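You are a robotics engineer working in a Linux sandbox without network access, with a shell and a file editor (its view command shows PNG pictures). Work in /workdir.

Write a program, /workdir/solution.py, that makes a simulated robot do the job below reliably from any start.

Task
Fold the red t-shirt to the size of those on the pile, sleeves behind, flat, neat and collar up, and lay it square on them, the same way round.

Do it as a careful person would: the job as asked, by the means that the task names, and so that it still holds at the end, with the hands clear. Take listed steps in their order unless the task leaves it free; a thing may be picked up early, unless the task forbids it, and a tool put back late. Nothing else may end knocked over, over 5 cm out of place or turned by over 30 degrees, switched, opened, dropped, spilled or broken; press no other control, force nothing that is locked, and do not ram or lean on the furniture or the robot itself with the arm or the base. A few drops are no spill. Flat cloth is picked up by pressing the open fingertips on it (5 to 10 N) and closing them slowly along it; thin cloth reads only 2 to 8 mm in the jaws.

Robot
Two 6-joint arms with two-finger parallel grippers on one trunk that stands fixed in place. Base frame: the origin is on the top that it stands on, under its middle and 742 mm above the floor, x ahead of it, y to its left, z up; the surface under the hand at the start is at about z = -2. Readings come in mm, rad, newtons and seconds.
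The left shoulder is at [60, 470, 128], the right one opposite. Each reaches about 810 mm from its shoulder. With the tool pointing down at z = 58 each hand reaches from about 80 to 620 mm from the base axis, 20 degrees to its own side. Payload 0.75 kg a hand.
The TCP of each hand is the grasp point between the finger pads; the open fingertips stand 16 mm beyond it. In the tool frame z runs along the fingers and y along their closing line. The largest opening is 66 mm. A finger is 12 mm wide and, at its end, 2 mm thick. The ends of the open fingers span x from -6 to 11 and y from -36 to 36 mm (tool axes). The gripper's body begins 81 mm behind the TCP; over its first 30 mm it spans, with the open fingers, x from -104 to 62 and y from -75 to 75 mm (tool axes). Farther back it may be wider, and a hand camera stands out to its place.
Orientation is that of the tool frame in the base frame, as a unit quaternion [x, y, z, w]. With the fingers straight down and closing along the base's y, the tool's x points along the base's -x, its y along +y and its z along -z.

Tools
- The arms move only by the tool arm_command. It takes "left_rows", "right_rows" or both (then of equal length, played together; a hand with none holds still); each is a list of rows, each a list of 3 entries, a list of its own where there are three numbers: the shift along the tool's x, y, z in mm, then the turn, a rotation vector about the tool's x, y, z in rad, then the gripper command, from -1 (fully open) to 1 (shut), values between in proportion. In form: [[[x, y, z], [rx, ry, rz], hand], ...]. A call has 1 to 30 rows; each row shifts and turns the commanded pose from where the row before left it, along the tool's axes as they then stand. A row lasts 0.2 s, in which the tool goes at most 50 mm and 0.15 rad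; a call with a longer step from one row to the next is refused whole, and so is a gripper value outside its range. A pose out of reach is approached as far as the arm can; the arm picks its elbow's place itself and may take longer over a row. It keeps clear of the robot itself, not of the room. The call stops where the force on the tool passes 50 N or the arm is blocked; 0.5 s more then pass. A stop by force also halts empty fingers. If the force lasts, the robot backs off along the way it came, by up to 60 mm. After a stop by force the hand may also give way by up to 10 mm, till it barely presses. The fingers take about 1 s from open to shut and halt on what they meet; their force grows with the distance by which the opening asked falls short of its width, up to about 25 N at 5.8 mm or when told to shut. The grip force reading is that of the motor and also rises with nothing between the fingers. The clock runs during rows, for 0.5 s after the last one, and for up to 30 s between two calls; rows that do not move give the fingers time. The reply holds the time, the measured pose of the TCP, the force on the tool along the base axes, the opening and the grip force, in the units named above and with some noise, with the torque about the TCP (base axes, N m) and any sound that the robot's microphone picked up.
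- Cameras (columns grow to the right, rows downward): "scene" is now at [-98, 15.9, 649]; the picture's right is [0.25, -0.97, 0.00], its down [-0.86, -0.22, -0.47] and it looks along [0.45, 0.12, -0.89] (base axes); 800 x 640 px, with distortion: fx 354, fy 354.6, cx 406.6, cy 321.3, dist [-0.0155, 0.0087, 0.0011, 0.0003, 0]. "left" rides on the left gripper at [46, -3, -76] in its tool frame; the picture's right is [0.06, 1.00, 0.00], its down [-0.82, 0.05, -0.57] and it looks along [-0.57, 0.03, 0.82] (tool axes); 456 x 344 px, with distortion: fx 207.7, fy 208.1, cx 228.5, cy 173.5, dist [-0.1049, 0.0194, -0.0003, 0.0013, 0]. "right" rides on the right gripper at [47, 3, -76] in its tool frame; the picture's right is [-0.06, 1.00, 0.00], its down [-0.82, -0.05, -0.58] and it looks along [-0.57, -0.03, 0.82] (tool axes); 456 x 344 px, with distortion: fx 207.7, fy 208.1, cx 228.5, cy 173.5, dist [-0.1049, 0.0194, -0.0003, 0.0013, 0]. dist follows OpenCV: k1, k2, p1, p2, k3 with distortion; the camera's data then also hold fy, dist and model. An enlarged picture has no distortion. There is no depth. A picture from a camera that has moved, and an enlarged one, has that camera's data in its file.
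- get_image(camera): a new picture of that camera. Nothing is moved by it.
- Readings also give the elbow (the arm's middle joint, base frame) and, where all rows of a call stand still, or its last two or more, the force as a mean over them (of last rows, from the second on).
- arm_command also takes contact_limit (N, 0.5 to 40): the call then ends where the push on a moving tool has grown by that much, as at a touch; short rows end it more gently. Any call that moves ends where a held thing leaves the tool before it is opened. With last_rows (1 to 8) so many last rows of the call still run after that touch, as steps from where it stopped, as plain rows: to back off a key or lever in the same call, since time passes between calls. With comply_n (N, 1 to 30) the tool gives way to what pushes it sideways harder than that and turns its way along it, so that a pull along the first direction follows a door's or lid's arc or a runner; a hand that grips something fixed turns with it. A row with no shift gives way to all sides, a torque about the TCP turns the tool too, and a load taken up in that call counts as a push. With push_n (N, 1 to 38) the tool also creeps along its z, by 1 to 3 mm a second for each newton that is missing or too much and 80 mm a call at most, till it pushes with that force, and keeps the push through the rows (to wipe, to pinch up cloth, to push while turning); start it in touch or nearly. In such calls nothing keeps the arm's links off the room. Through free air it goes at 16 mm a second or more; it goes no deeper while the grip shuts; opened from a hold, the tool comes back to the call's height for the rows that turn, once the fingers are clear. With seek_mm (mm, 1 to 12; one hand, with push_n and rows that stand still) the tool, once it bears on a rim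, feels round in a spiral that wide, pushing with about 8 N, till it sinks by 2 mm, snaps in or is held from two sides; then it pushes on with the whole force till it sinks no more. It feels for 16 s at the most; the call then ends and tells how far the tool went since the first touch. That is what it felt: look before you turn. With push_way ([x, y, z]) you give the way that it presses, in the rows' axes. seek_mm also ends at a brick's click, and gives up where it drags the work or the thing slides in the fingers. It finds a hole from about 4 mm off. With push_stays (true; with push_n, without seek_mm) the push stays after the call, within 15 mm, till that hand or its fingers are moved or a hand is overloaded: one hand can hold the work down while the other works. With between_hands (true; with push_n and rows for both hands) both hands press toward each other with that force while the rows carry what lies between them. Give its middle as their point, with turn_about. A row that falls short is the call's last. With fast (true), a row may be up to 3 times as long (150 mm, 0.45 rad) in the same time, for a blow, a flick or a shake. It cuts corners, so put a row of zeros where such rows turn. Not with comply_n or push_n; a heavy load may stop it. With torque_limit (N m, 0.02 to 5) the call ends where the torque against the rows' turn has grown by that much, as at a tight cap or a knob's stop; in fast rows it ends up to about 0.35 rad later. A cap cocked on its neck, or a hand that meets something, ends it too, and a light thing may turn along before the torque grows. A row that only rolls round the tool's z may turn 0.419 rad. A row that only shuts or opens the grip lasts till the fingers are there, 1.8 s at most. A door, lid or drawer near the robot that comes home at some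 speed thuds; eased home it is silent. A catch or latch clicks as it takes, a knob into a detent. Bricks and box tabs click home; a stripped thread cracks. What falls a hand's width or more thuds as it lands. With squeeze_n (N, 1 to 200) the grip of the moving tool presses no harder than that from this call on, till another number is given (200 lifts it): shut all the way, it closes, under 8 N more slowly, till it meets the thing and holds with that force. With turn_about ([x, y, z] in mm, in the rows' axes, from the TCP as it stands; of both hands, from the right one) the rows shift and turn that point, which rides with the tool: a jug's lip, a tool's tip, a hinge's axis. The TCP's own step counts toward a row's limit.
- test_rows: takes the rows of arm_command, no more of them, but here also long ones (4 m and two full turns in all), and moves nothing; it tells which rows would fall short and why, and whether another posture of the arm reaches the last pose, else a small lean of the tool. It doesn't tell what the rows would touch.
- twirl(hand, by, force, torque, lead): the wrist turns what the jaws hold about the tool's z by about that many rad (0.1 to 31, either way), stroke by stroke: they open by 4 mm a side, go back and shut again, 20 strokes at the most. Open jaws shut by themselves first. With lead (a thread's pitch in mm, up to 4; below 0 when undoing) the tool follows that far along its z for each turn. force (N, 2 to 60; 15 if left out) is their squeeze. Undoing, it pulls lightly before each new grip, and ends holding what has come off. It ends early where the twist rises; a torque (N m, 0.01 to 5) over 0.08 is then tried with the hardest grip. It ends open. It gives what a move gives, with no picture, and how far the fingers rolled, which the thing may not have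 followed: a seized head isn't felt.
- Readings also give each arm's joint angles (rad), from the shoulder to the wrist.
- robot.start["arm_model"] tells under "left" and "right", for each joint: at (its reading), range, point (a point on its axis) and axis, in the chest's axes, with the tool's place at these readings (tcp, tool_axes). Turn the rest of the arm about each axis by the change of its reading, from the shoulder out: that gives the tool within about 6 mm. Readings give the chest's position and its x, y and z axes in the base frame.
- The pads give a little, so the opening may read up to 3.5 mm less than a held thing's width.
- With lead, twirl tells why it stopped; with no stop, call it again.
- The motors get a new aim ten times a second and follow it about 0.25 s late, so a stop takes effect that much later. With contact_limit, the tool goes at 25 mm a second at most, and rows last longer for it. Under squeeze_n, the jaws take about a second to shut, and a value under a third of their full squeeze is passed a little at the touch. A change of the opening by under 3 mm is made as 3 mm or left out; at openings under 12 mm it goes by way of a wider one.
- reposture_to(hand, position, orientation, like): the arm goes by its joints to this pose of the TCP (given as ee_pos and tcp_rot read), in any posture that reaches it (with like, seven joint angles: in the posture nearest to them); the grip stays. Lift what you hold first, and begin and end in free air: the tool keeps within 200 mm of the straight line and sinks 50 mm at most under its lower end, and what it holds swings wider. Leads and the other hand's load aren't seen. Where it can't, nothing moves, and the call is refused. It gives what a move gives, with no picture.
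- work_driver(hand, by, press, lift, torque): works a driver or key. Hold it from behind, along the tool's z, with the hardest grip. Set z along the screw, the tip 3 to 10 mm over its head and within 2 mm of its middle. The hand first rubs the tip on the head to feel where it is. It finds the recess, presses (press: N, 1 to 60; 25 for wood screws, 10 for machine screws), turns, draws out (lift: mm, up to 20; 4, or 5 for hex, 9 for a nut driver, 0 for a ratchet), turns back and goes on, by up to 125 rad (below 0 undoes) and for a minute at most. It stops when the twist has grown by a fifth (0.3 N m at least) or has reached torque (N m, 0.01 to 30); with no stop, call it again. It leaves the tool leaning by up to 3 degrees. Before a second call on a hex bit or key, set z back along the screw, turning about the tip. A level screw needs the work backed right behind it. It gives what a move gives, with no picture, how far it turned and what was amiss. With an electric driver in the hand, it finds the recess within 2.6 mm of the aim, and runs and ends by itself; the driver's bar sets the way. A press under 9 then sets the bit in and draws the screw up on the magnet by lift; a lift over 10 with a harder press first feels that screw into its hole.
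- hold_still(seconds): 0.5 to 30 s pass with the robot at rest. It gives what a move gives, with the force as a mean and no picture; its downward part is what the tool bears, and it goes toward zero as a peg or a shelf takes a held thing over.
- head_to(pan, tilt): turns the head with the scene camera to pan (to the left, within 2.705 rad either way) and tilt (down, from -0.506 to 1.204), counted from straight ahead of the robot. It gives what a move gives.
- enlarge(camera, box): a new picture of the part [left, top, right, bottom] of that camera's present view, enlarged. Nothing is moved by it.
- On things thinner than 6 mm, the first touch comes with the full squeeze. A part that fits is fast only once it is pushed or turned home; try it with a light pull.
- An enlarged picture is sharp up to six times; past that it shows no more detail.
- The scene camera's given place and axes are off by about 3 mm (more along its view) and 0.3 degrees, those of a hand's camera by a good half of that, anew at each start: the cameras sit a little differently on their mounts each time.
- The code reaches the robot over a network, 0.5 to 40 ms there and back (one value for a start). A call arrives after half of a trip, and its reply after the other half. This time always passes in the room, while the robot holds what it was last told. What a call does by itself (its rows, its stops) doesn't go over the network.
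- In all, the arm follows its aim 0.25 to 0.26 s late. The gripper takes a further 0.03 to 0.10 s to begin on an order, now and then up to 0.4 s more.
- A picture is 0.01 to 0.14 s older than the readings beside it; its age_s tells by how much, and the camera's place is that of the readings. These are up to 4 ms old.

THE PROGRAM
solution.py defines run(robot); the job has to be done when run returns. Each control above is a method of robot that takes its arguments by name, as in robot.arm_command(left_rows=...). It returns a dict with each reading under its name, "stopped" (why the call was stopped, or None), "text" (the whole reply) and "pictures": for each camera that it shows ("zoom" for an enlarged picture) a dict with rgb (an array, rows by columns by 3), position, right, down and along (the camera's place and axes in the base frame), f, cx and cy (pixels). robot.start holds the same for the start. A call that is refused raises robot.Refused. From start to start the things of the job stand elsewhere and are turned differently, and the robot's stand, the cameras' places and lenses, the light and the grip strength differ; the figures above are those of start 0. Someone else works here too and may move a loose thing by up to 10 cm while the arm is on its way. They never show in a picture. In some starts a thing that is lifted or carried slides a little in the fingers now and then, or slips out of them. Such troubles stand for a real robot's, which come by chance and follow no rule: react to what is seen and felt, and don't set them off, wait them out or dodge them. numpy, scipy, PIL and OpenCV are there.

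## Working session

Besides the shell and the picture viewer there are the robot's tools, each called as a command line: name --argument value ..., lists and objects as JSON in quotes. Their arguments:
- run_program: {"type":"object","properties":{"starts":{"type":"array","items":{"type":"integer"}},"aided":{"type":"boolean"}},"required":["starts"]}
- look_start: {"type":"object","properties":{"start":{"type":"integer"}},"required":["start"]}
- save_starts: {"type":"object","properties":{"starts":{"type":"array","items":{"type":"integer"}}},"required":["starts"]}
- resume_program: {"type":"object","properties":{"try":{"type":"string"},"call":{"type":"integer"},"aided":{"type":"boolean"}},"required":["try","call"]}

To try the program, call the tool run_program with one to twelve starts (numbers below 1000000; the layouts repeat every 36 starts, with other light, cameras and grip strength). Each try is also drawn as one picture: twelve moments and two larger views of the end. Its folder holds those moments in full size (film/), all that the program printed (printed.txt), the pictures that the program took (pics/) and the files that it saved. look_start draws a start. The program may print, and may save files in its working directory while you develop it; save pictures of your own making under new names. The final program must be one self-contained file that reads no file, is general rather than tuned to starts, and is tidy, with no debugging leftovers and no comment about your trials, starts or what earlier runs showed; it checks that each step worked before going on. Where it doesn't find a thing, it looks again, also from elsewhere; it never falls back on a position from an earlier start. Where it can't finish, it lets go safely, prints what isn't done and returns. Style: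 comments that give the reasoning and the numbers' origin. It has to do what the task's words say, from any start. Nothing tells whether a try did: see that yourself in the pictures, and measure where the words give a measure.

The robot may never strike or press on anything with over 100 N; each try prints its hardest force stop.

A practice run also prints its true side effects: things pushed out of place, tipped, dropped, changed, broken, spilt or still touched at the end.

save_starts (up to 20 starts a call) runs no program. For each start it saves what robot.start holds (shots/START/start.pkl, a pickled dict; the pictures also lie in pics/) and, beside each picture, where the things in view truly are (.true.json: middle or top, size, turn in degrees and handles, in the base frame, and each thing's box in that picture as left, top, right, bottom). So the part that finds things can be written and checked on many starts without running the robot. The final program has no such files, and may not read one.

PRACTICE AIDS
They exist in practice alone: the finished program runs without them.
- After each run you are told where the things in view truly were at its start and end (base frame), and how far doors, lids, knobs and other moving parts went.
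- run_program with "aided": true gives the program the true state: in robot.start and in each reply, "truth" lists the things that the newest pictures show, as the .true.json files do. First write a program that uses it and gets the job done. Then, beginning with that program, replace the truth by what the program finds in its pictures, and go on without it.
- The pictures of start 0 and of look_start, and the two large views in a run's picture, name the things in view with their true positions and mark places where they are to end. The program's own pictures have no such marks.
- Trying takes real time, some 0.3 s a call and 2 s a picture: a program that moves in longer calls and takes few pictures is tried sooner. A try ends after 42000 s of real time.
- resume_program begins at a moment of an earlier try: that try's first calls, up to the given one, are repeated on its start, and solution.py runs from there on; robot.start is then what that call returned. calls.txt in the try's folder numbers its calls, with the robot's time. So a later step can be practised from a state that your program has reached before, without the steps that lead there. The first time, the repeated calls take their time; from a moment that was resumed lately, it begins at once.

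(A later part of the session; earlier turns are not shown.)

View /workdir/v/m.png

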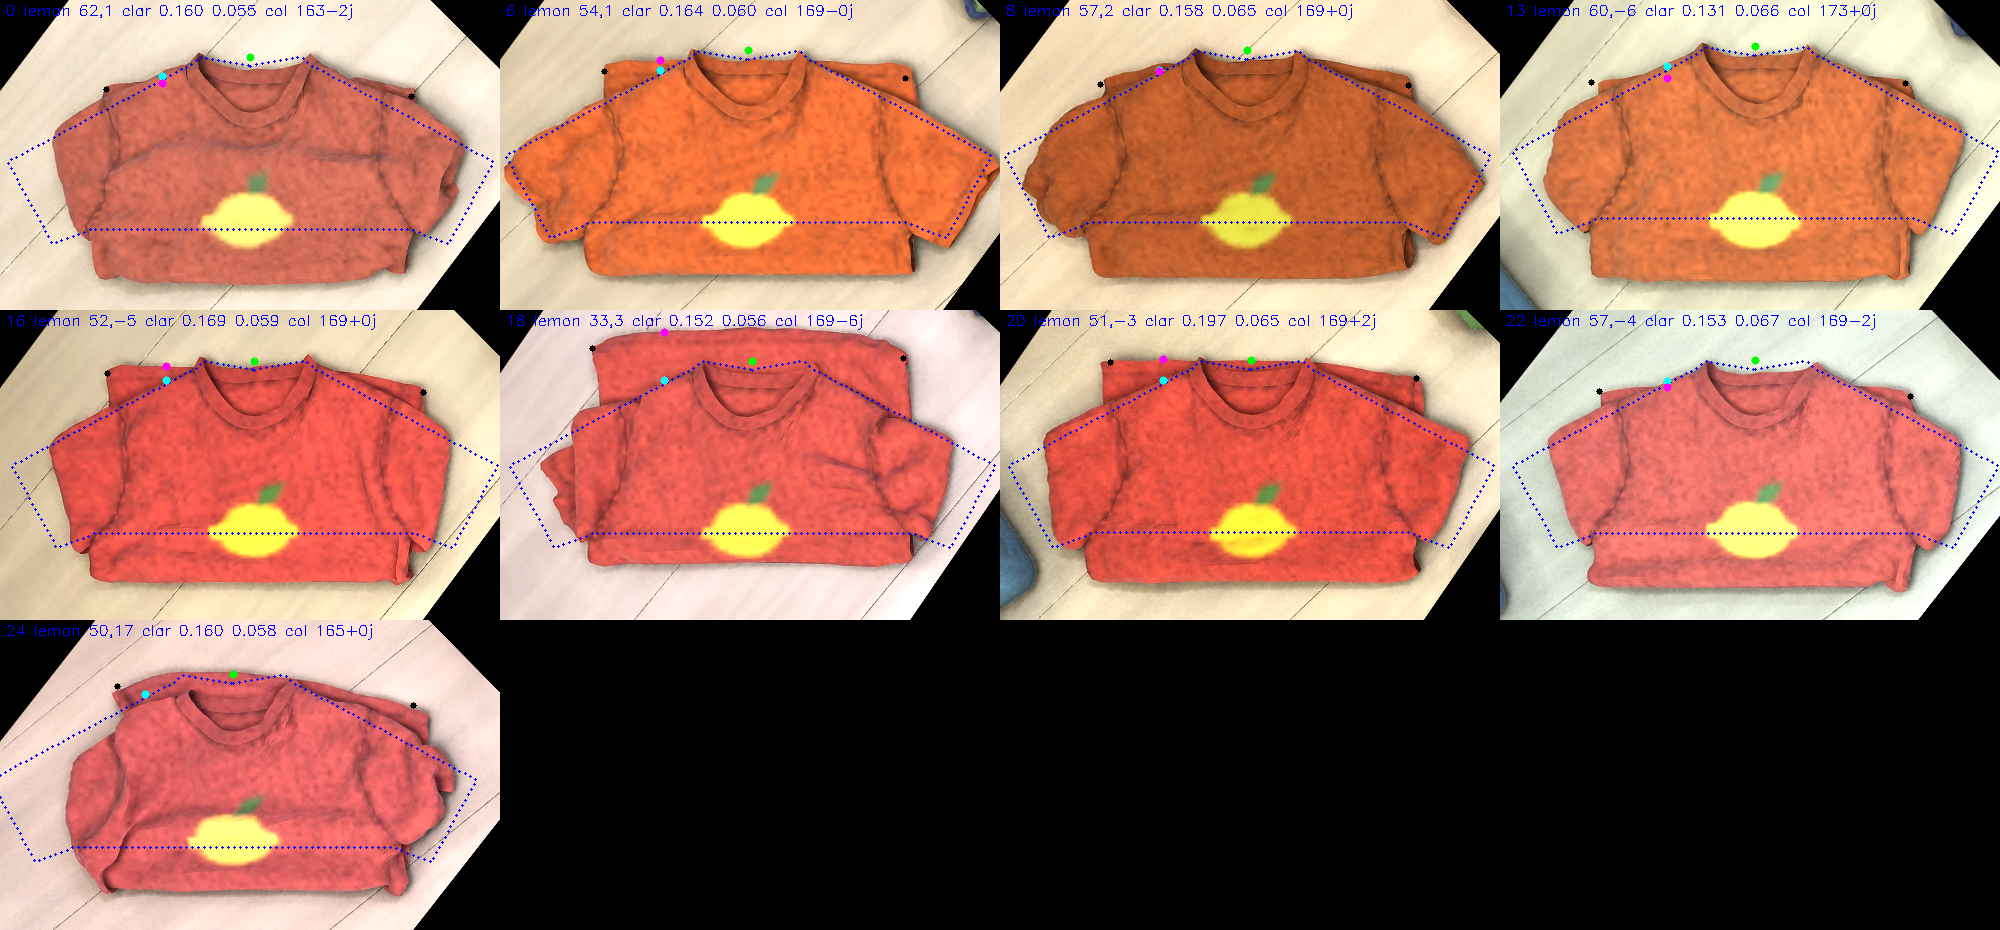

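```bash
cd /workdir && ls && wc -l src/*
```

```text
__pycache__
dev
exp
mk.sh
pics
runs
shots
solution.py
src
src_v1
start0
v
  246 src/a_base.py
  145 src/b_see.py
  251 src/c_arms.py
  564 src/d_job.py
   98 src/z_dev.py
 1304 total
```

```bash
cd /workdir && cat src/a_base.py
```

```text
"""Fold the red t-shirt and lay it on the pile.

The shirt is opened by lifting it at two corners and laying it down again, till
it lies flat, face down, collar toward the robot. Sides and sleeves are folded
onto its back and the hem up to the collar. The packet is then lifted by its
fold and turned over onto the pile, which brings the collar on top.

Lengths are in mm, angles in rad. A place on the table is a complex number
x + iy, a direction is one of length 1, and multiplying by it turns.
"""
from collections import namedtuple
from itertools import combinations, product
import re

import cv2
import numpy as np
from scipy.ndimage import gaussian_filter1d, maximum_filter1d
from scipy.spatial import cKDTree
from scipy.spatial.transform import Rotation

HANDS = ("left", "right")
SIDE = {"left": 1, "right": -1}

# The robot, from its description and its arm model.
SHOULDER = {"left": 60 + 470j, "right": 60 - 470j}
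SHOULDER_Z = 128
UPPER_ARM, FOREARM = 306, 300
TCP_TO_TIP, WRIST_TO_TIP = 16, 216
# A little inside the joints' ends; the elbow keeps 0.43 rad from straight, where it would be weak and jerky.
JOINT_RANGES = np.array([(-3, 3), (-1.5, 1.38), (0.43, 2.8), (-1.6, 1.6), (-1.7, 2.1), (-2.9, 2.9)])
EASY_ROLL, FULL_ROLL = 1.35, 2.6        # the joint ends at 3.1
FULL_OPENING = 66
MAST = -15 + 0j             # carries the scene camera
# Middles of balls of about 30 mm radius that cover the gripper's body (tool axes, from the tips).
BODY = np.array([(0, -50, -120), (0, 0, -120), (0, 50, -120), (35, 0, -105),
                 (-45, 0, -130), (-80, 0, -130), (0, 0, -175), (0, 0, -220)])

# The robot stands on the work top, so that is within about 1 cm of z = 0. This is near
# enough for the cameras; the fingers find the top by touch each time.
TABLE_Z = -4
PILE_HEIGHT = 36            # two folded shirts
TUB_HEIGHT = 70

# Half the outline of the flat shirt: along its axis from the collar + i * across.
# Collar tip, shoulder, upper and lower end of the cuff, armpit, hem corner.
HALF_SHIRT = np.array([51j, 8 + 60j, 105 + 243j, 187 + 198j, 172 + 158j, 430 + 157j])
CUFF, HEM = HALF_SHIRT[2], HALF_SHIRT[5]
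CHEST = 165                 # from the collar tips to the middle of the print


class Failed(Exception):
    """A step did not work."""


# ------------------------------------------------------------------ geometry

def unit(z):
    return z / np.maximum(np.abs(z), 1e-9)


def dot(a, b):
    return (a * np.conj(b)).real


def turn(angle):
    return np.exp(1j * angle)


def xy(places):
    return np.stack([np.real(places), np.imag(places)], axis=-1)


def xyz(places, z):
    return np.stack(np.broadcast_arrays(np.real(places), np.imag(places), z), axis=-1).astype(float)


def resample(line, spacing):
    """Evenly spaced points along a polyline."""
    line = np.asarray(line, complex)
    run = np.r_[0, np.cumsum(np.abs(np.diff(line)))]
    return np.interp(np.arange(0, run[-1], spacing), run, line)


def mirrored(half, spacing):
    """Points all round the shape of which `half` is the left half."""
    return resample(np.r_[half, np.conj(half)[::-1], half[0]], spacing)


def grid(low, high, spacing):
    """Points filling the rectangle between two corners."""
    return np.add.outer(np.arange(low.real, high.real + 1, spacing),
                        1j * np.arange(low.imag, high.imag + 1, spacing))


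class Frame(namedtuple("Frame", "origin axis")):
    """A thing's own coordinates on the table. The length of `axis` is its scale."""

    def at(self, own):
        return self.origin + self.axis * own

    def own(self, place):
        return (place - self.origin) / self.axis

    def along(self, distance):
        return Frame(self.at(distance), self.axis)

    @property
    def ahead(self):
        return unit(self.axis)


class Outline:
    """A closed outline on the table: anticlockwise points with their outward normals."""

    SPACING = 2

    def __init__(self, ring, height):
        self.height = height
        self.area = (np.conj(ring) * np.roll(ring, -1)).imag.sum() / 2
        if self.area < 0:
            ring, self.area = ring[::-1], -self.area
        ring = gaussian_filter1d(ring, 1.5, mode="wrap")
        self.points = resample(np.r_[ring, ring[0]], self.SPACING)
        self.normals = -1j * unit(np.roll(self.points, -2) - np.roll(self.points, 2))
        self.tree = cKDTree(xy(self.points))

    def distance(self, places):
        return self.tree.query(xy(places))[0]

    def covers(self, places):
        nearest = self.tree.query(xy(places))[1]
        return dot(places - self.points[nearest], self.normals[nearest]) < 0

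    def filled(self):
        corners = [complex(*corner) for corner in (self.tree.mins, self.tree.maxes)]
        places = grid(*corners, 10).ravel()
        return np.r_[self.points, places[self.covers(places)]]

    def edge(self, near, direction, half_width=6):
        """Where the line through `near` leaves the shape going along `direction`."""
        own = (self.points - near) / direction
        hits = own.real[(np.abs(own.imag) < half_width) & (dot(self.normals, direction) > 0)]
        if not len(hits):
            raise Failed("the shirt's edge is not where it should be")
        closest = hits[np.argmin(np.abs(hits))]
        return near + direction * hits[np.abs(hits - closest) < 15].mean()

    def corners(self, leg=30):
        """(place, outward direction, bend) of each corner that points outward."""
        steps = leg // self.SPACING
        before = unit(self.points - np.roll(self.points, steps))
        after = unit(np.roll(self.points, -steps) - self.points)
        bend = np.angle(after / before)
        peaks = (bend == maximum_filter1d(bend, steps + 1, mode="wrap")) & (bend > 0.5)
        return [(self.points[i], unit(before[i] - after[i]), bend[i]) for i in np.flatnonzero(peaks)]

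    def fit(self, shape, frame, weights=1.0, spread=(15, 0.1, 0.04)):
        """Shift, turn and scale `frame` a little, so that `shape`, given in it, lies on the outline.

        `spread` is how much of each is to be expected. Points without a partner count less and less.
        """
        stiffness = np.diag(1 / np.array([spread[0], *spread]) ** 2)
        weights = np.broadcast_to(weights, shape.shape)
        weights = 2 * weights / weights.sum()       # as telling as eight points good to 2 mm
        change, fitted = np.zeros(4), frame
        for doubt in (30, 20, 20, 12, 12, 8, 8, 6, 6, 6):
            places = fitted.at(shape)
            gap, partner = self.tree.query(xy(places))
            normal, arm = self.normals[partner], places - fitted.origin
            slope = np.c_[normal.real, normal.imag, dot(1j * arm, normal), dot(arm, normal)]
            pull = slope.T * weights / (1 + (gap / doubt) ** 2) ** 2
            miss = dot(places - self.points[partner], normal)
            change -= np.linalg.solve(pull @ slope + stiffness, pull @ miss + stiffness @ change)
            fitted = Frame(frame.origin + complex(*change[:2]), frame.axis * np.exp(change[3] + 1j * change[2]))
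        return fitted


# ------------------------------------------------------------------ pictures

class Picture:
    """A camera's picture, sorted into the colours of the things."""

    def __init__(self, data):
        self.position = np.array(data["position"], float)
        self.axes = np.array([data["right"], data["down"], data["along"]], float)
        self.lens = np.array([[data["f"], 0, data["cx"]], [0, data.get("fy", data["f"]), data["cy"]], [0, 0, 1]])
        self.distortion = np.array(data.get("dist", np.zeros(5)), float)

        # The pale top is taken for white, which cancels the light's and the camera's colour cast.
        rgb = cv2.GaussianBlur(np.asarray(data["rgb"], np.float32), (0, 0), 0.8) + 4
        top, bottom = rgb.max(axis=2), rgb.min(axis=2)
        pale = (bottom > 0.6 * np.percentile(bottom, 97)) & (np.abs(np.log(rgb[..., 0] / rgb[..., 1])) < 0.25)
        white = np.median(rgb[pale], axis=0) if pale.mean() > 0.02 else np.full(3, top.max())
        r, g, b = cv2.split(rgb / white.astype(np.float32))
        self.light = (r + g + b) / 3
        self.black = np.maximum(r, g) < 0.42
        self.red = (r > 1.18 * g + 0.1) & (r > 1.2 * b)
        self.yellow = (g > 1.6 * b) & (r > 0.85 * g) & (g > 0.55) & ~self.red
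        self.green = (g > 1.17 * r) & (g > 1.08 * b) & (g > 0.2)
        self.blue = (b > 1.15 * r + 0.15) & (b > g)
        self.black &= ~self.red

    def pixels(self, points):
        seen = (np.reshape(points, (-1, 3)) - self.position) @ self.axes.T
        found = cv2.projectPoints(seen, np.zeros(3), np.zeros(3), self.lens, self.distortion)[0]
        return found.reshape(np.shape(points)[:-1] + (2,))

    def places(self, pixels, height):
        """Where the pixels' rays meet the level `height` above the table."""
        flat = cv2.undistortPoints(np.asarray(pixels, float).reshape(-1, 1, 2), self.lens, self.distortion)[:, 0]
        rays = np.c_[flat, np.ones(len(flat))] @ self.axes
        reach = (TABLE_Z + height - self.position[2]) / np.minimum(rays[:, 2], -1e-3)
        return complex(*self.position[:2]) + reach * (rays[:, 0] + 1j * rays[:, 1])

    def sample(self, layer, places, height):
        """The values of `layer` at places in the room; zero outside the picture."""
        column, row = np.moveaxis(np.rint(self.pixels(xyz(places, TABLE_Z + height))).astype(int), -1, 0)
        inside = (row >= 0) & (row < layer.shape[0]) & (column >= 0) & (column < layer.shape[1])
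        return layer[row * inside, column * inside] * inside

    @staticmethod
    def borders(mask):
        mask = cv2.morphologyEx(mask.astype(np.uint8), cv2.MORPH_OPEN, np.ones((3, 3)))
        mask = cv2.morphologyEx(mask, cv2.MORPH_CLOSE, np.ones((3, 3)))
        rings = cv2.findContours(mask, cv2.RETR_EXTERNAL, cv2.CHAIN_APPROX_NONE)[0]
        return [ring[:, 0] for ring in rings if len(ring) > 60]

    def outline(self, mask, height):
        """The largest garment-sized patch of `mask` within the arms' reach, or None."""
        rings = [self.places(ring, height) for ring in self.borders(mask)]
        found = [Outline(ring, height) for ring in rings
                 if -100 < ring.mean().real < 620 and abs(ring.mean().imag) < 640
                 and np.abs(ring - ring.mean()).max() < 450]
        return max((o for o in found if o.area > 100 ** 2), key=lambda o: o.area, default=None)

    def shirt(self, height):
        return self.outline(self.red | self.yellow, height)

    def shirt_edge(self, height):
        """Places on the shirt's true edge: not where a finger or the picture's frame cuts it off."""
        hidden = cv2.morphologyEx(self.black.astype(np.uint8), cv2.MORPH_OPEN, np.ones((3, 3)))
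        hidden[:len(hidden) // 3] = 0       # the fingers don't reach into the top third: that is shadow
        hidden[[0, -1]] = hidden[:, [0, -1]] = 1
        hidden = cv2.dilate(hidden, np.ones((11, 11)))
        edge = [p for ring in self.borders(self.red | self.yellow) for p in ring if not hidden[p[1], p[0]]]
        return self.places(edge, height) if edge else np.zeros(0, complex)
```

```bash
cd /workdir && cat src/b_see.py
```

```text
# ------------------------------------------------------------------ recognising things

def find_square_end(outline, depth):
    """The frame, in its middle and pointing inward, of a straight edge as wide as the shirt's body,
    from which both sides run on squarely for `depth`. None if there is none."""
    corner = 1j * HEM.imag
    shape = resample([corner + depth, corner, -corner, -corner + depth], 6)
    best, best_miss = None, 6
    for (a, _, _), (b, _, _) in combinations(outline.corners(), 2):
        if 220 < abs(a - b) < 350:
            axis = 1j * unit(a - b)
            axis *= 1 if dot(axis, outline.points.mean() - a) > 0 else -1
            end = outline.fit(shape, Frame((a + b) / 2, axis), spread=(30, 0.2, 0.01))
            miss = np.sqrt(np.mean(outline.distance(end.at(shape)) ** 2))
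            if miss < best_miss + 3 * (best is None) and 0.92 < abs(end.axis) < 1.08:
                best, best_miss = end, miss
    return best


def free_length(outline, hem):
    """How far up from the hem both sides are clear of the sleeves."""
    own = hem.own(outline.points)
    return own.real[(np.abs(own.imag) > HEM.imag + 22) & (own.real > 60)].min(initial=260)


def find_chest(picture):
    """The direction toward the collar, if the print on the chest shows: a lemon with a leaf at its upper right."""
    lemon, leaf = picture.yellow, picture.green
    if lemon.sum() < 50:
        return None
    places = picture.places(np.argwhere(lemon)[:, ::-1], 8)
    middle = complex(np.median(places.real), np.median(places.imag))
    around = middle + grid(-70 - 70j, 70 + 70j, 2)
    lemon, leaf = (around[picture.sample(mask, around, 8)] for mask in (lemon, leaf))
    if 4 * len(lemon) < 2500 or 4 * len(leaf) < 100:
        return None
    return Frame(lemon.mean(), unit(leaf.mean() - lemon.mean()) * turn(0.41))


def find_hem_corners(outline, chest):
    """Both corners of the hem, if it lies open: the ends of a straight edge below the chest or of a square end."""
    hem = find_square_end(outline, 130) or chest and chest.along(CHEST - HEM.real)
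    if hem is None:
        return None
    corners = [corner for corner in outline.corners() if corner[2] > 0.9]
    expected = hem.at(1j * HEM.imag * np.array([1, -1]))
    found = [min(corners, key=lambda corner: abs(corner[0] - place)) for place in expected if corners]
    places = np.array([corner[0] for corner in found])
    if (found and np.abs(places - expected).max() < 90 and 250 < abs(places[0] - places[1]) < 340
            and outline.distance(resample(places, 10)).max() < 30):
        return found
    return None


def find_flat(outline, chest):
    """If the shirt lies flat, face up and collar away from the robot: the frame of the line on which to lift it
    for halving. The print tells where that is, even if the hem or the collar is curled."""
    hem = chest and find_square_end(outline, 190)
    if hem is None or hem.ahead.real < 0.7 or hem.own(outline.points).real.max() < 370:
        return None
    waist = hem.own(chest.origin).real - 37
    if abs(hem.own(chest.origin) - (HEM.real - CHEST)) > 45 or free_length(outline, hem) < waist + 10:
        return None
    return Frame(hem.at(waist), hem.ahead)


def find_collar(picture, expected, height, reach=36):
    """The frame between the collar's tips, within `reach` of `expected`, and how clearly it shows:
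    by what part the shadow under the front of the neckline is darker than the cloth to both sides."""
    across = np.linspace(-0.92, 0.92, 31)
    neckline = resample(52 * (np.abs(across) ** 2.3 - 1 + 1j * across), 3)
    normals = 1j * unit(np.gradient(neckline))
    shifts = grid(-reach * (1 + 1j), reach * (1 + 1j), 2).ravel()
    inside, shadow, band = (picture.sample(picture.light, expected.at(shifts[:, None] + neckline + off * normals), height)
                            for off in (7, 0, -6))
    clarity = np.clip(1 - 2 * shadow / (inside + band + 1e-6), -0.2, 0.2).mean(axis=1) * (shadow.min(axis=1) > 0)
    return expected.along(shifts[clarity.argmax()]), clarity.max()


# The halved shirt: its frame lies in the middle of the fold. The rest are places in that frame: between
# the collar's tips, and where the line of the left side fold meets the shoulder's edge and the hem.
Halved = namedtuple("Halved", "frame collar shoulder hem")


def find_halved(outline, picture, laid):
    chest = find_chest(picture)
    if chest is None:
        return None
    corner = 1j * HEM.imag
    fold = outline.fit(resample([corner + 25, corner, -corner, -corner + 25], 6), laid.along(-15), spread=(30, 0.2, 0.03))
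    fold = Frame(fold.origin, fold.ahead)
    collar = fold.own(find_collar(picture, fold.along(fold.own(chest.origin) + CHEST), 8)[0].origin)
    shoulder = collar + complex(3 - np.interp(CREASE, HALF_SHIRT[:3].imag, HALF_SHIRT[:3].real), CREASE)
    edge = fold.own(outline.edge(fold.at(shoulder), fold.axis))
    # The shoulder slopes away, so farther out the hem shows from under it, unless it falls far short.
    own = fold.own(outline.points[dot(outline.normals, fold.axis) > 0.98]) - edge
    showing = own[(own.imag > -10) & (own.imag < 70) & (own.real > -40)]
    hem = edge + min(np.median(showing.real), 0) if len(showing) > 6 else None
    return Halved(fold, collar, min(edge, shoulder, key=np.real), hem)


class Box(namedtuple("Box", "frame length width")):
    """A folded shirt: its frame lies in its middle and points along its length."""

    def filled(self, margin=0):
        corner = complex(self.length / 2 + margin, self.width / 2 + margin)
        return self.frame.at(grid(-corner, corner, 10)).ravel()


def fit_box(outline, about):
    """The rectangle whose sides the outline follows, lengthwise within 45 degrees of `about`."""
    # Raised to the fourth power, the directions of all four sides agree.
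    sides = unit(np.roll(outline.points, 20) - outline.points) / about
    axis = about * turn(np.angle(np.sum(sides ** 4)) / 4)
    ends = [np.percentile(dot(outline.points, way)[dot(outline.normals, way) > 0.7], 70)
            for way in axis * np.array([1, -1, 1j, -1j])]
    middle = axis * complex(ends[0] - ends[1], ends[2] - ends[3]) / 2
    return Box(Frame(middle, axis), ends[0] + ends[1], ends[2] + ends[3])


def find_pile(picture):
    """The top shirt of the pile, with its frame pointing to its collar, or None."""
    outline = picture.outline(picture.green, PILE_HEIGHT - 10)
    if outline is None:
        return None
    box = fit_box(outline, 1)
    if box.width > box.length:
        box = fit_box(outline, 1j * box.frame.axis)
    # The collar's band and shadow make one end's middle much less even than the other's.
    band = grid(box.length / 2 - 75 - 20j, box.length / 2 - 22 + 20j, 2)
    contrast = [picture.sample(picture.light, box.frame.at(end * band), PILE_HEIGHT).mean(axis=1).std()
                for end in (1, -1)]
    axis = box.frame.axis * (1 if contrast[0] > contrast[1] else -1)
    return box._replace(frame=Frame(box.frame.origin, axis))


def find_tub(picture):
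    """Places covered by the tub. Only under it is there blue both at table and at rim height."""
    places = grid(100 - 700j, 760 + 760j, 10)
    covered = picture.sample(picture.blue, places, 0) & picture.sample(picture.blue, places, TUB_HEIGHT)
    covered = cv2.morphologyEx(covered.astype(np.uint8), cv2.MORPH_CLOSE, np.ones((5, 5)))
    covered = cv2.morphologyEx(covered, cv2.MORPH_OPEN, np.ones((5, 5)))
    return places[cv2.dilate(covered, np.ones((5, 5))) > 0]     # the rim is wider than the foot
```

```bash
cd /workdir && cat src/c_arms.py
```

```text
# ------------------------------------------------------------------ poses of the hands

def orientation(facing, lean=0j):
    """Fingers down, the tool's -x along `facing`; then the fingertips lean toward `lean`, by its length."""
    upright = np.array([[-facing.real, -facing.imag, 0], [-facing.imag, facing.real, 0], [0, 0, -1]])
    return Rotation.from_rotvec([lean.imag, -lean.real, 0]).as_matrix() @ upright


class Pose(namedtuple("Pose", "place z rot opening")):
    """Where the fingertips are, how the tool is turned and how far it is open."""

    def moved(self, by=0, up=0, **changes):
        return self._replace(place=self.place + by, z=self.z + up, **changes)

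    def point(self, in_tool):
        return xyz(self.place, self.z) + np.asarray(in_tool) @ self.rot.T

    @property
    def facing(self):
        return unit(complex(self.rot[1, 1] - self.rot[0, 0], -self.rot[1, 0] - self.rot[0, 1]))

    @property
    def lowest(self):
        """The height of the lowest corner of the fingertips, which span x from -6 to 11."""
        return self.point([(x, y * self.opening / 2, 0) for x in (-6, 11) for y in (-1, 1)])[:, 2].min()

    @property
    def lean(self):
        return np.arccos(np.clip(-self.rot[2, 2], -1, 1))


def joints(hand, pose):
    """Heading, upper arm from upright, elbow from straight, forearm's twist, wrist's bend and tool's roll."""
    x, y, z = pose.point((0, 0, -WRIST_TO_TIP)) - xyz(SHOULDER[hand], SHOULDER_Z)
    span = np.clip(np.linalg.norm((x, y, z)), 10, UPPER_ARM + FOREARM)
    elbow = np.arccos((span ** 2 - UPPER_ARM ** 2 - FOREARM ** 2) / (2 * UPPER_ARM * FOREARM))
    heading, upper = np.arctan2(y, x), np.arctan2(np.hypot(x, y), z) - np.angle(UPPER_ARM + FOREARM * turn(elbow))
    tool = Rotation.from_euler("ZY", (heading, upper + elbow)).as_matrix().T @ pose.rot
    sideways = tool[0] + 1j * tool[1]
    twist = np.angle(sideways[2] ** 2) / 2
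    sideways /= turn(twist)
    return np.array([heading, upper, elbow, twist, np.arctan2(sideways[2].real, tool[2, 2]),
                     np.arctan2(*sideways[:2].imag)])


def pose_of(hand, angles, opening):
    heading, upper, elbow = angles[:3]
    wrist = (UPPER_ARM + FOREARM * turn(elbow)) * turn(upper)      # up + i * outward
    rot = (Rotation.from_euler("ZY", (heading, upper + elbow)) * Rotation.from_euler("ZYZ", angles[3:])).as_matrix()
    x, y, z = WRIST_TO_TIP * rot[:, 2]
    return Pose(SHOULDER[hand] + wrist.imag * turn(heading) + complex(x, y), SHOULDER_Z + wrist.real + z, rot, opening)


def reachable(hand, pose):
    angles = joints(hand, pose)
    return np.all((JOINT_RANGES[:, 0] < angles) & (angles < JOINT_RANGES[:, 1]))


def clear_of_wall(pose):
    return pose.point(BODY)[:, 0].max() < FAR_LIMIT - 30


def has_room(hand, pose):
    """Whether the forearm and the gripper's body keep clear of the mast, the arm's own base and the wall."""
    body = pose.point(BODY)[:, :2] @ (1, 1j)
    forearm = SHOULDER[hand] + np.linspace(0.5, 1, 11) * (body[-1] - SHOULDER[hand])
    return (abs(pose.place - MAST) > 120 and np.abs(np.r_[body, forearm] - MAST).min() > 85
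            and np.abs(body - SHOULDER[hand]).min() > 115 and clear_of_wall(pose))


def carrying(hand, place, z, facing, opening=0, lean=0j):
    """The pose at a place; it leans farther away from the shoulder only if the reach asks for that."""
    away = unit(place - SHOULDER[hand])
    for more in np.arange(0, 1.7 - abs(lean), 0.05):
        pose = Pose(place, z, orientation(facing, lean + more * away), opening)
        if reachable(hand, pose) and clear_of_wall(pose):
            return pose
    if abs(lean) > 0.05:
        return carrying(hand, place, z, facing, opening, 0.6 * lean)
    raise Failed(f"the {hand} hand does not reach far enough")


def apart(poses):
    left, right = (pose.point(BODY) for pose in poses)
    return np.linalg.norm(left[:, None] - right, axis=2).min() > 90


def carrying_both(places, heights, facings, tilt=0j):
    """Poses for the left and the right hand side by side, their bodies leaning apart as far as they must."""
    inward = unit(places[1] - places[0])
    for lean in np.arange(0, 1.3, 0.1):
        poses = [carrying(hand, place, z, facing, 0, tilt + lean * inward * SIDE[hand])
                 for hand, place, z, facing in zip(HANDS, places, heights, facings)]
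        if apart(poses):
            return poses
    raise Failed("the hands would meet")


def withdrawn(hand, pose, distance):
    """The pose drawn back along the fingers, or more steeply if there is no room behind them."""
    x, y, z = -distance * pose.rot[:, 2]
    lean = pose.lean * unit(complex(*pose.rot[:2, 2]))
    for part in (1, 0.5, 0):
        back = carrying(hand, pose.place + part * complex(x, y), pose.z + max(z, distance / 2), pose.facing,
                        pose.opening, lean)
        if has_room(hand, back):
            break
    return back


# A pinch on the cloth's edge: one finger on the cloth and one, `outward` of it, on the table, so that
# all layers come between them. `slack` is how far the closing line may be turned from `outward`.
# The hand faces to the side of `facing`, or else away from its shoulder. On thick cloth the inner finger
# would hold the outer one off the table, and the lowest layers would pass under it: so the hand is tilted
# by `dip`, outer finger down, and scoops.
Grip = namedtuple("Grip", "place outward opening slack facing dip", defaults=[None, 0])


def pinching(hand, grip):
    """(cost, pose) for each way to make a pinch. For reach, the hand leans about the closing line."""
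    away = grip.facing or grip.place - SHOULDER[hand]
    ways = []
    for twist, lean in product(np.linspace(-1, 1, 7) * grip.slack, np.arange(0, 1.01, 0.05)):
        facing = 1j * grip.outward * turn(twist)
        facing *= 1 if dot(facing, away) > 0 else -1
        # The fingers' ends span x from -6 to 11; leaning, they bear on the corner at 11.
        bearing = 2.5 + 6 * min(1, lean / 0.3)
        rot = orientation(facing, lean * facing)
        rot = rot @ Rotation.from_rotvec([grip.dip * np.sign(dot(1j * facing, grip.outward)), 0, 0]).as_matrix()
        pose = Pose(grip.place + bearing * facing, TABLE_Z, rot, grip.opening)
        if has_room(hand, pose) and reachable(hand, pose) and reachable(hand, pose.moved(up=45)):
            ways.append((lean + 0.7 * abs(twist), pose))
    return ways


def plan_pinch(grips):
    """The most upright poses for one or two pinches that keep the hands apart, or None."""
    ways = product(*(pinching(hand, grip) for hand, grip in grips.items()))
    for way in sorted(ways, key=lambda way: sum(cost ** 2 for cost, _ in way)):
        poses = [pose for _, pose in way]
        if len(poses) == 1 or apart(poses):
            return dict(zip(grips, poses))
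    return None


# ------------------------------------------------------------------ moving

class Arms:
    """Turns way points into rows. Rows count from the commanded pose, so that is kept here as `aim`."""

    def __init__(self, robot):
        self.robot = robot
        self.readings = robot.hold_still(seconds=0.5)
        self.aim = {hand: self.read(hand) for hand in HANDS}

    def read(self, hand):
        rot = Rotation.from_quat(self.readings[hand + "_tcp_rot"]).as_matrix()
        x, y, z = np.array(self.readings[hand + "_ee_pos"]) + TCP_TO_TIP * rot[:, 2]
        return Pose(complex(x, y), z, rot, min(self.readings[hand + "_opening"], FULL_OPENING))

    def holds(self, hand):
        """Empty jaws read 0; one ply of the shirt reads about 1 mm."""
        return self.aim[hand].opening == 0 and self.read(hand).opening > 0.6

    def move(self, ways, step=46, **options):
        """Go through each hand's list of poses, both hands in step. Returns the hand that touched, if any."""
        tracks = {hand: [self.aim[hand]] for hand in ways}
        legs = list(zip(*ways.values()))
        for goals, stride in zip(legs, np.broadcast_to(step, len(legs))):
            starts = [track[-1] for track in tracks.values()]
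            turns = [Rotation.from_matrix(a.rot.T @ b.rot).as_rotvec() for a, b in zip(starts, goals)]
            longest = max(np.hypot(abs(b.place - a.place), b.z - a.z) for a, b in zip(starts, goals))
            count = int(np.ceil(max(1, longest / stride, np.linalg.norm(turns, axis=1).max() / 0.147)))
            for track, a, b, spin in zip(tracks.values(), starts, goals, turns):
                track += [Pose(a.place + part * (b.place - a.place), a.z + part * (b.z - a.z),
                               a.rot @ Rotation.from_rotvec(part * spin).as_matrix(), b.opening)
                          for part in np.arange(1, count + 1) / count]
        for first in range(0, len(next(iter(tracks.values()))) - 1, 30):
            touched = self.play({hand: track[first:first + 31] for hand, track in tracks.items()}, options)
            if touched:
                return touched
        return None

    def play(self, tracks, options):
        rows = {hand + "_rows": [self.row(a, b) for a, b in zip(track, track[1:])] for hand, track in tracks.items()}
        try:
            self.readings = self.robot.arm_command(**rows, **options)
        except self.robot.Refused as refusal:
            raise Failed(f"a move was refused: {refusal}") from None
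        stopped = self.readings["stopped"] or ""
        touch = re.search(r"\((\w+) hand\).*as much as was asked", stopped)
        short = re.search(r"\w+ hand out of reach.*(would meet|short by \d\d)", self.readings["text"])
        for hand, track in tracks.items():
            self.aim[hand] = track[-1]
            if stopped or short:
                self.settle(hand)
        if short or stopped and not touch:
            raise Failed(stopped or short[0])
        return touch[1] if touch else None

    def settle(self, hand):
        """Count on from where the hand has really got to."""
        self.aim[hand] = self.read(hand)._replace(opening=self.aim[hand].opening)

    @staticmethod
    def row(a, b):
        tcp = (0, 0, -TCP_TO_TIP)
        return [(a.rot.T @ (b.point(tcp) - a.point(tcp))).tolist(),
                Rotation.from_matrix(a.rot.T @ b.rot).as_rotvec().tolist(),
                float(np.clip(1 - 2 * b.opening / FULL_OPENING, -1, 1))]

    def swing(self, hand, goal):
        """Way points on which all joints turn evenly, so that none meets its end; raised where they would dip."""
        start, parts, way = self.aim[hand], np.linspace(0, 1, 5)[1:-1], []
        for part in parts:
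            angles = (1 - part) * joints(hand, start) + part * joints(hand, goal)
            pose, lowest = pose_of(hand, angles, goal.opening), start.z + part * (goal.z - start.z)
            while (pose.z < lowest or not clear_of_wall(pose)) and angles[1] > JOINT_RANGES[1, 0]:
                angles[1] -= 0.02
                pose = pose_of(hand, angles, goal.opening)
            way.append(pose)
        return way + [goal]

    def approach(self, poses, distance=75):
        """Bring the empty hands to poses over the table, from `distance` behind them."""
        self.move({hand: self.swing(hand, withdrawn(hand, goal, distance)) + [goal] for hand, goal in poses.items()})

    def touch_down(self, hands, surface=TABLE_Z):
        """Lower the hands till they touch. Joint friction also sets off the stop, so high ones don't count."""
        hands = list(hands)
        for _ in range(10):
            touched = self.move({hand: [self.aim[hand]._replace(z=surface - 20)] for hand in hands},
                                step=5, contact_limit=5)
            if touched and self.read(touched).lowest < surface + 14:
                hands.remove(touched)
            if not hands:
                return
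            if not touched:
                break
        raise Failed("the fingers did not find the table")

    def pressed(self, hand):
        """The aim that makes a touching hand press with 5 to 10 N.

        The soft arm gives with the square of its reach, and a little outward too.
        """
        out = self.aim[hand].place - SHOULDER[hand]
        depth = 2.5 + 1.1 * (abs(out) / 200) ** 2
        return self.aim[hand].moved(-0.4 * depth * unit(out))._replace(z=self.read(hand).z - depth)
```

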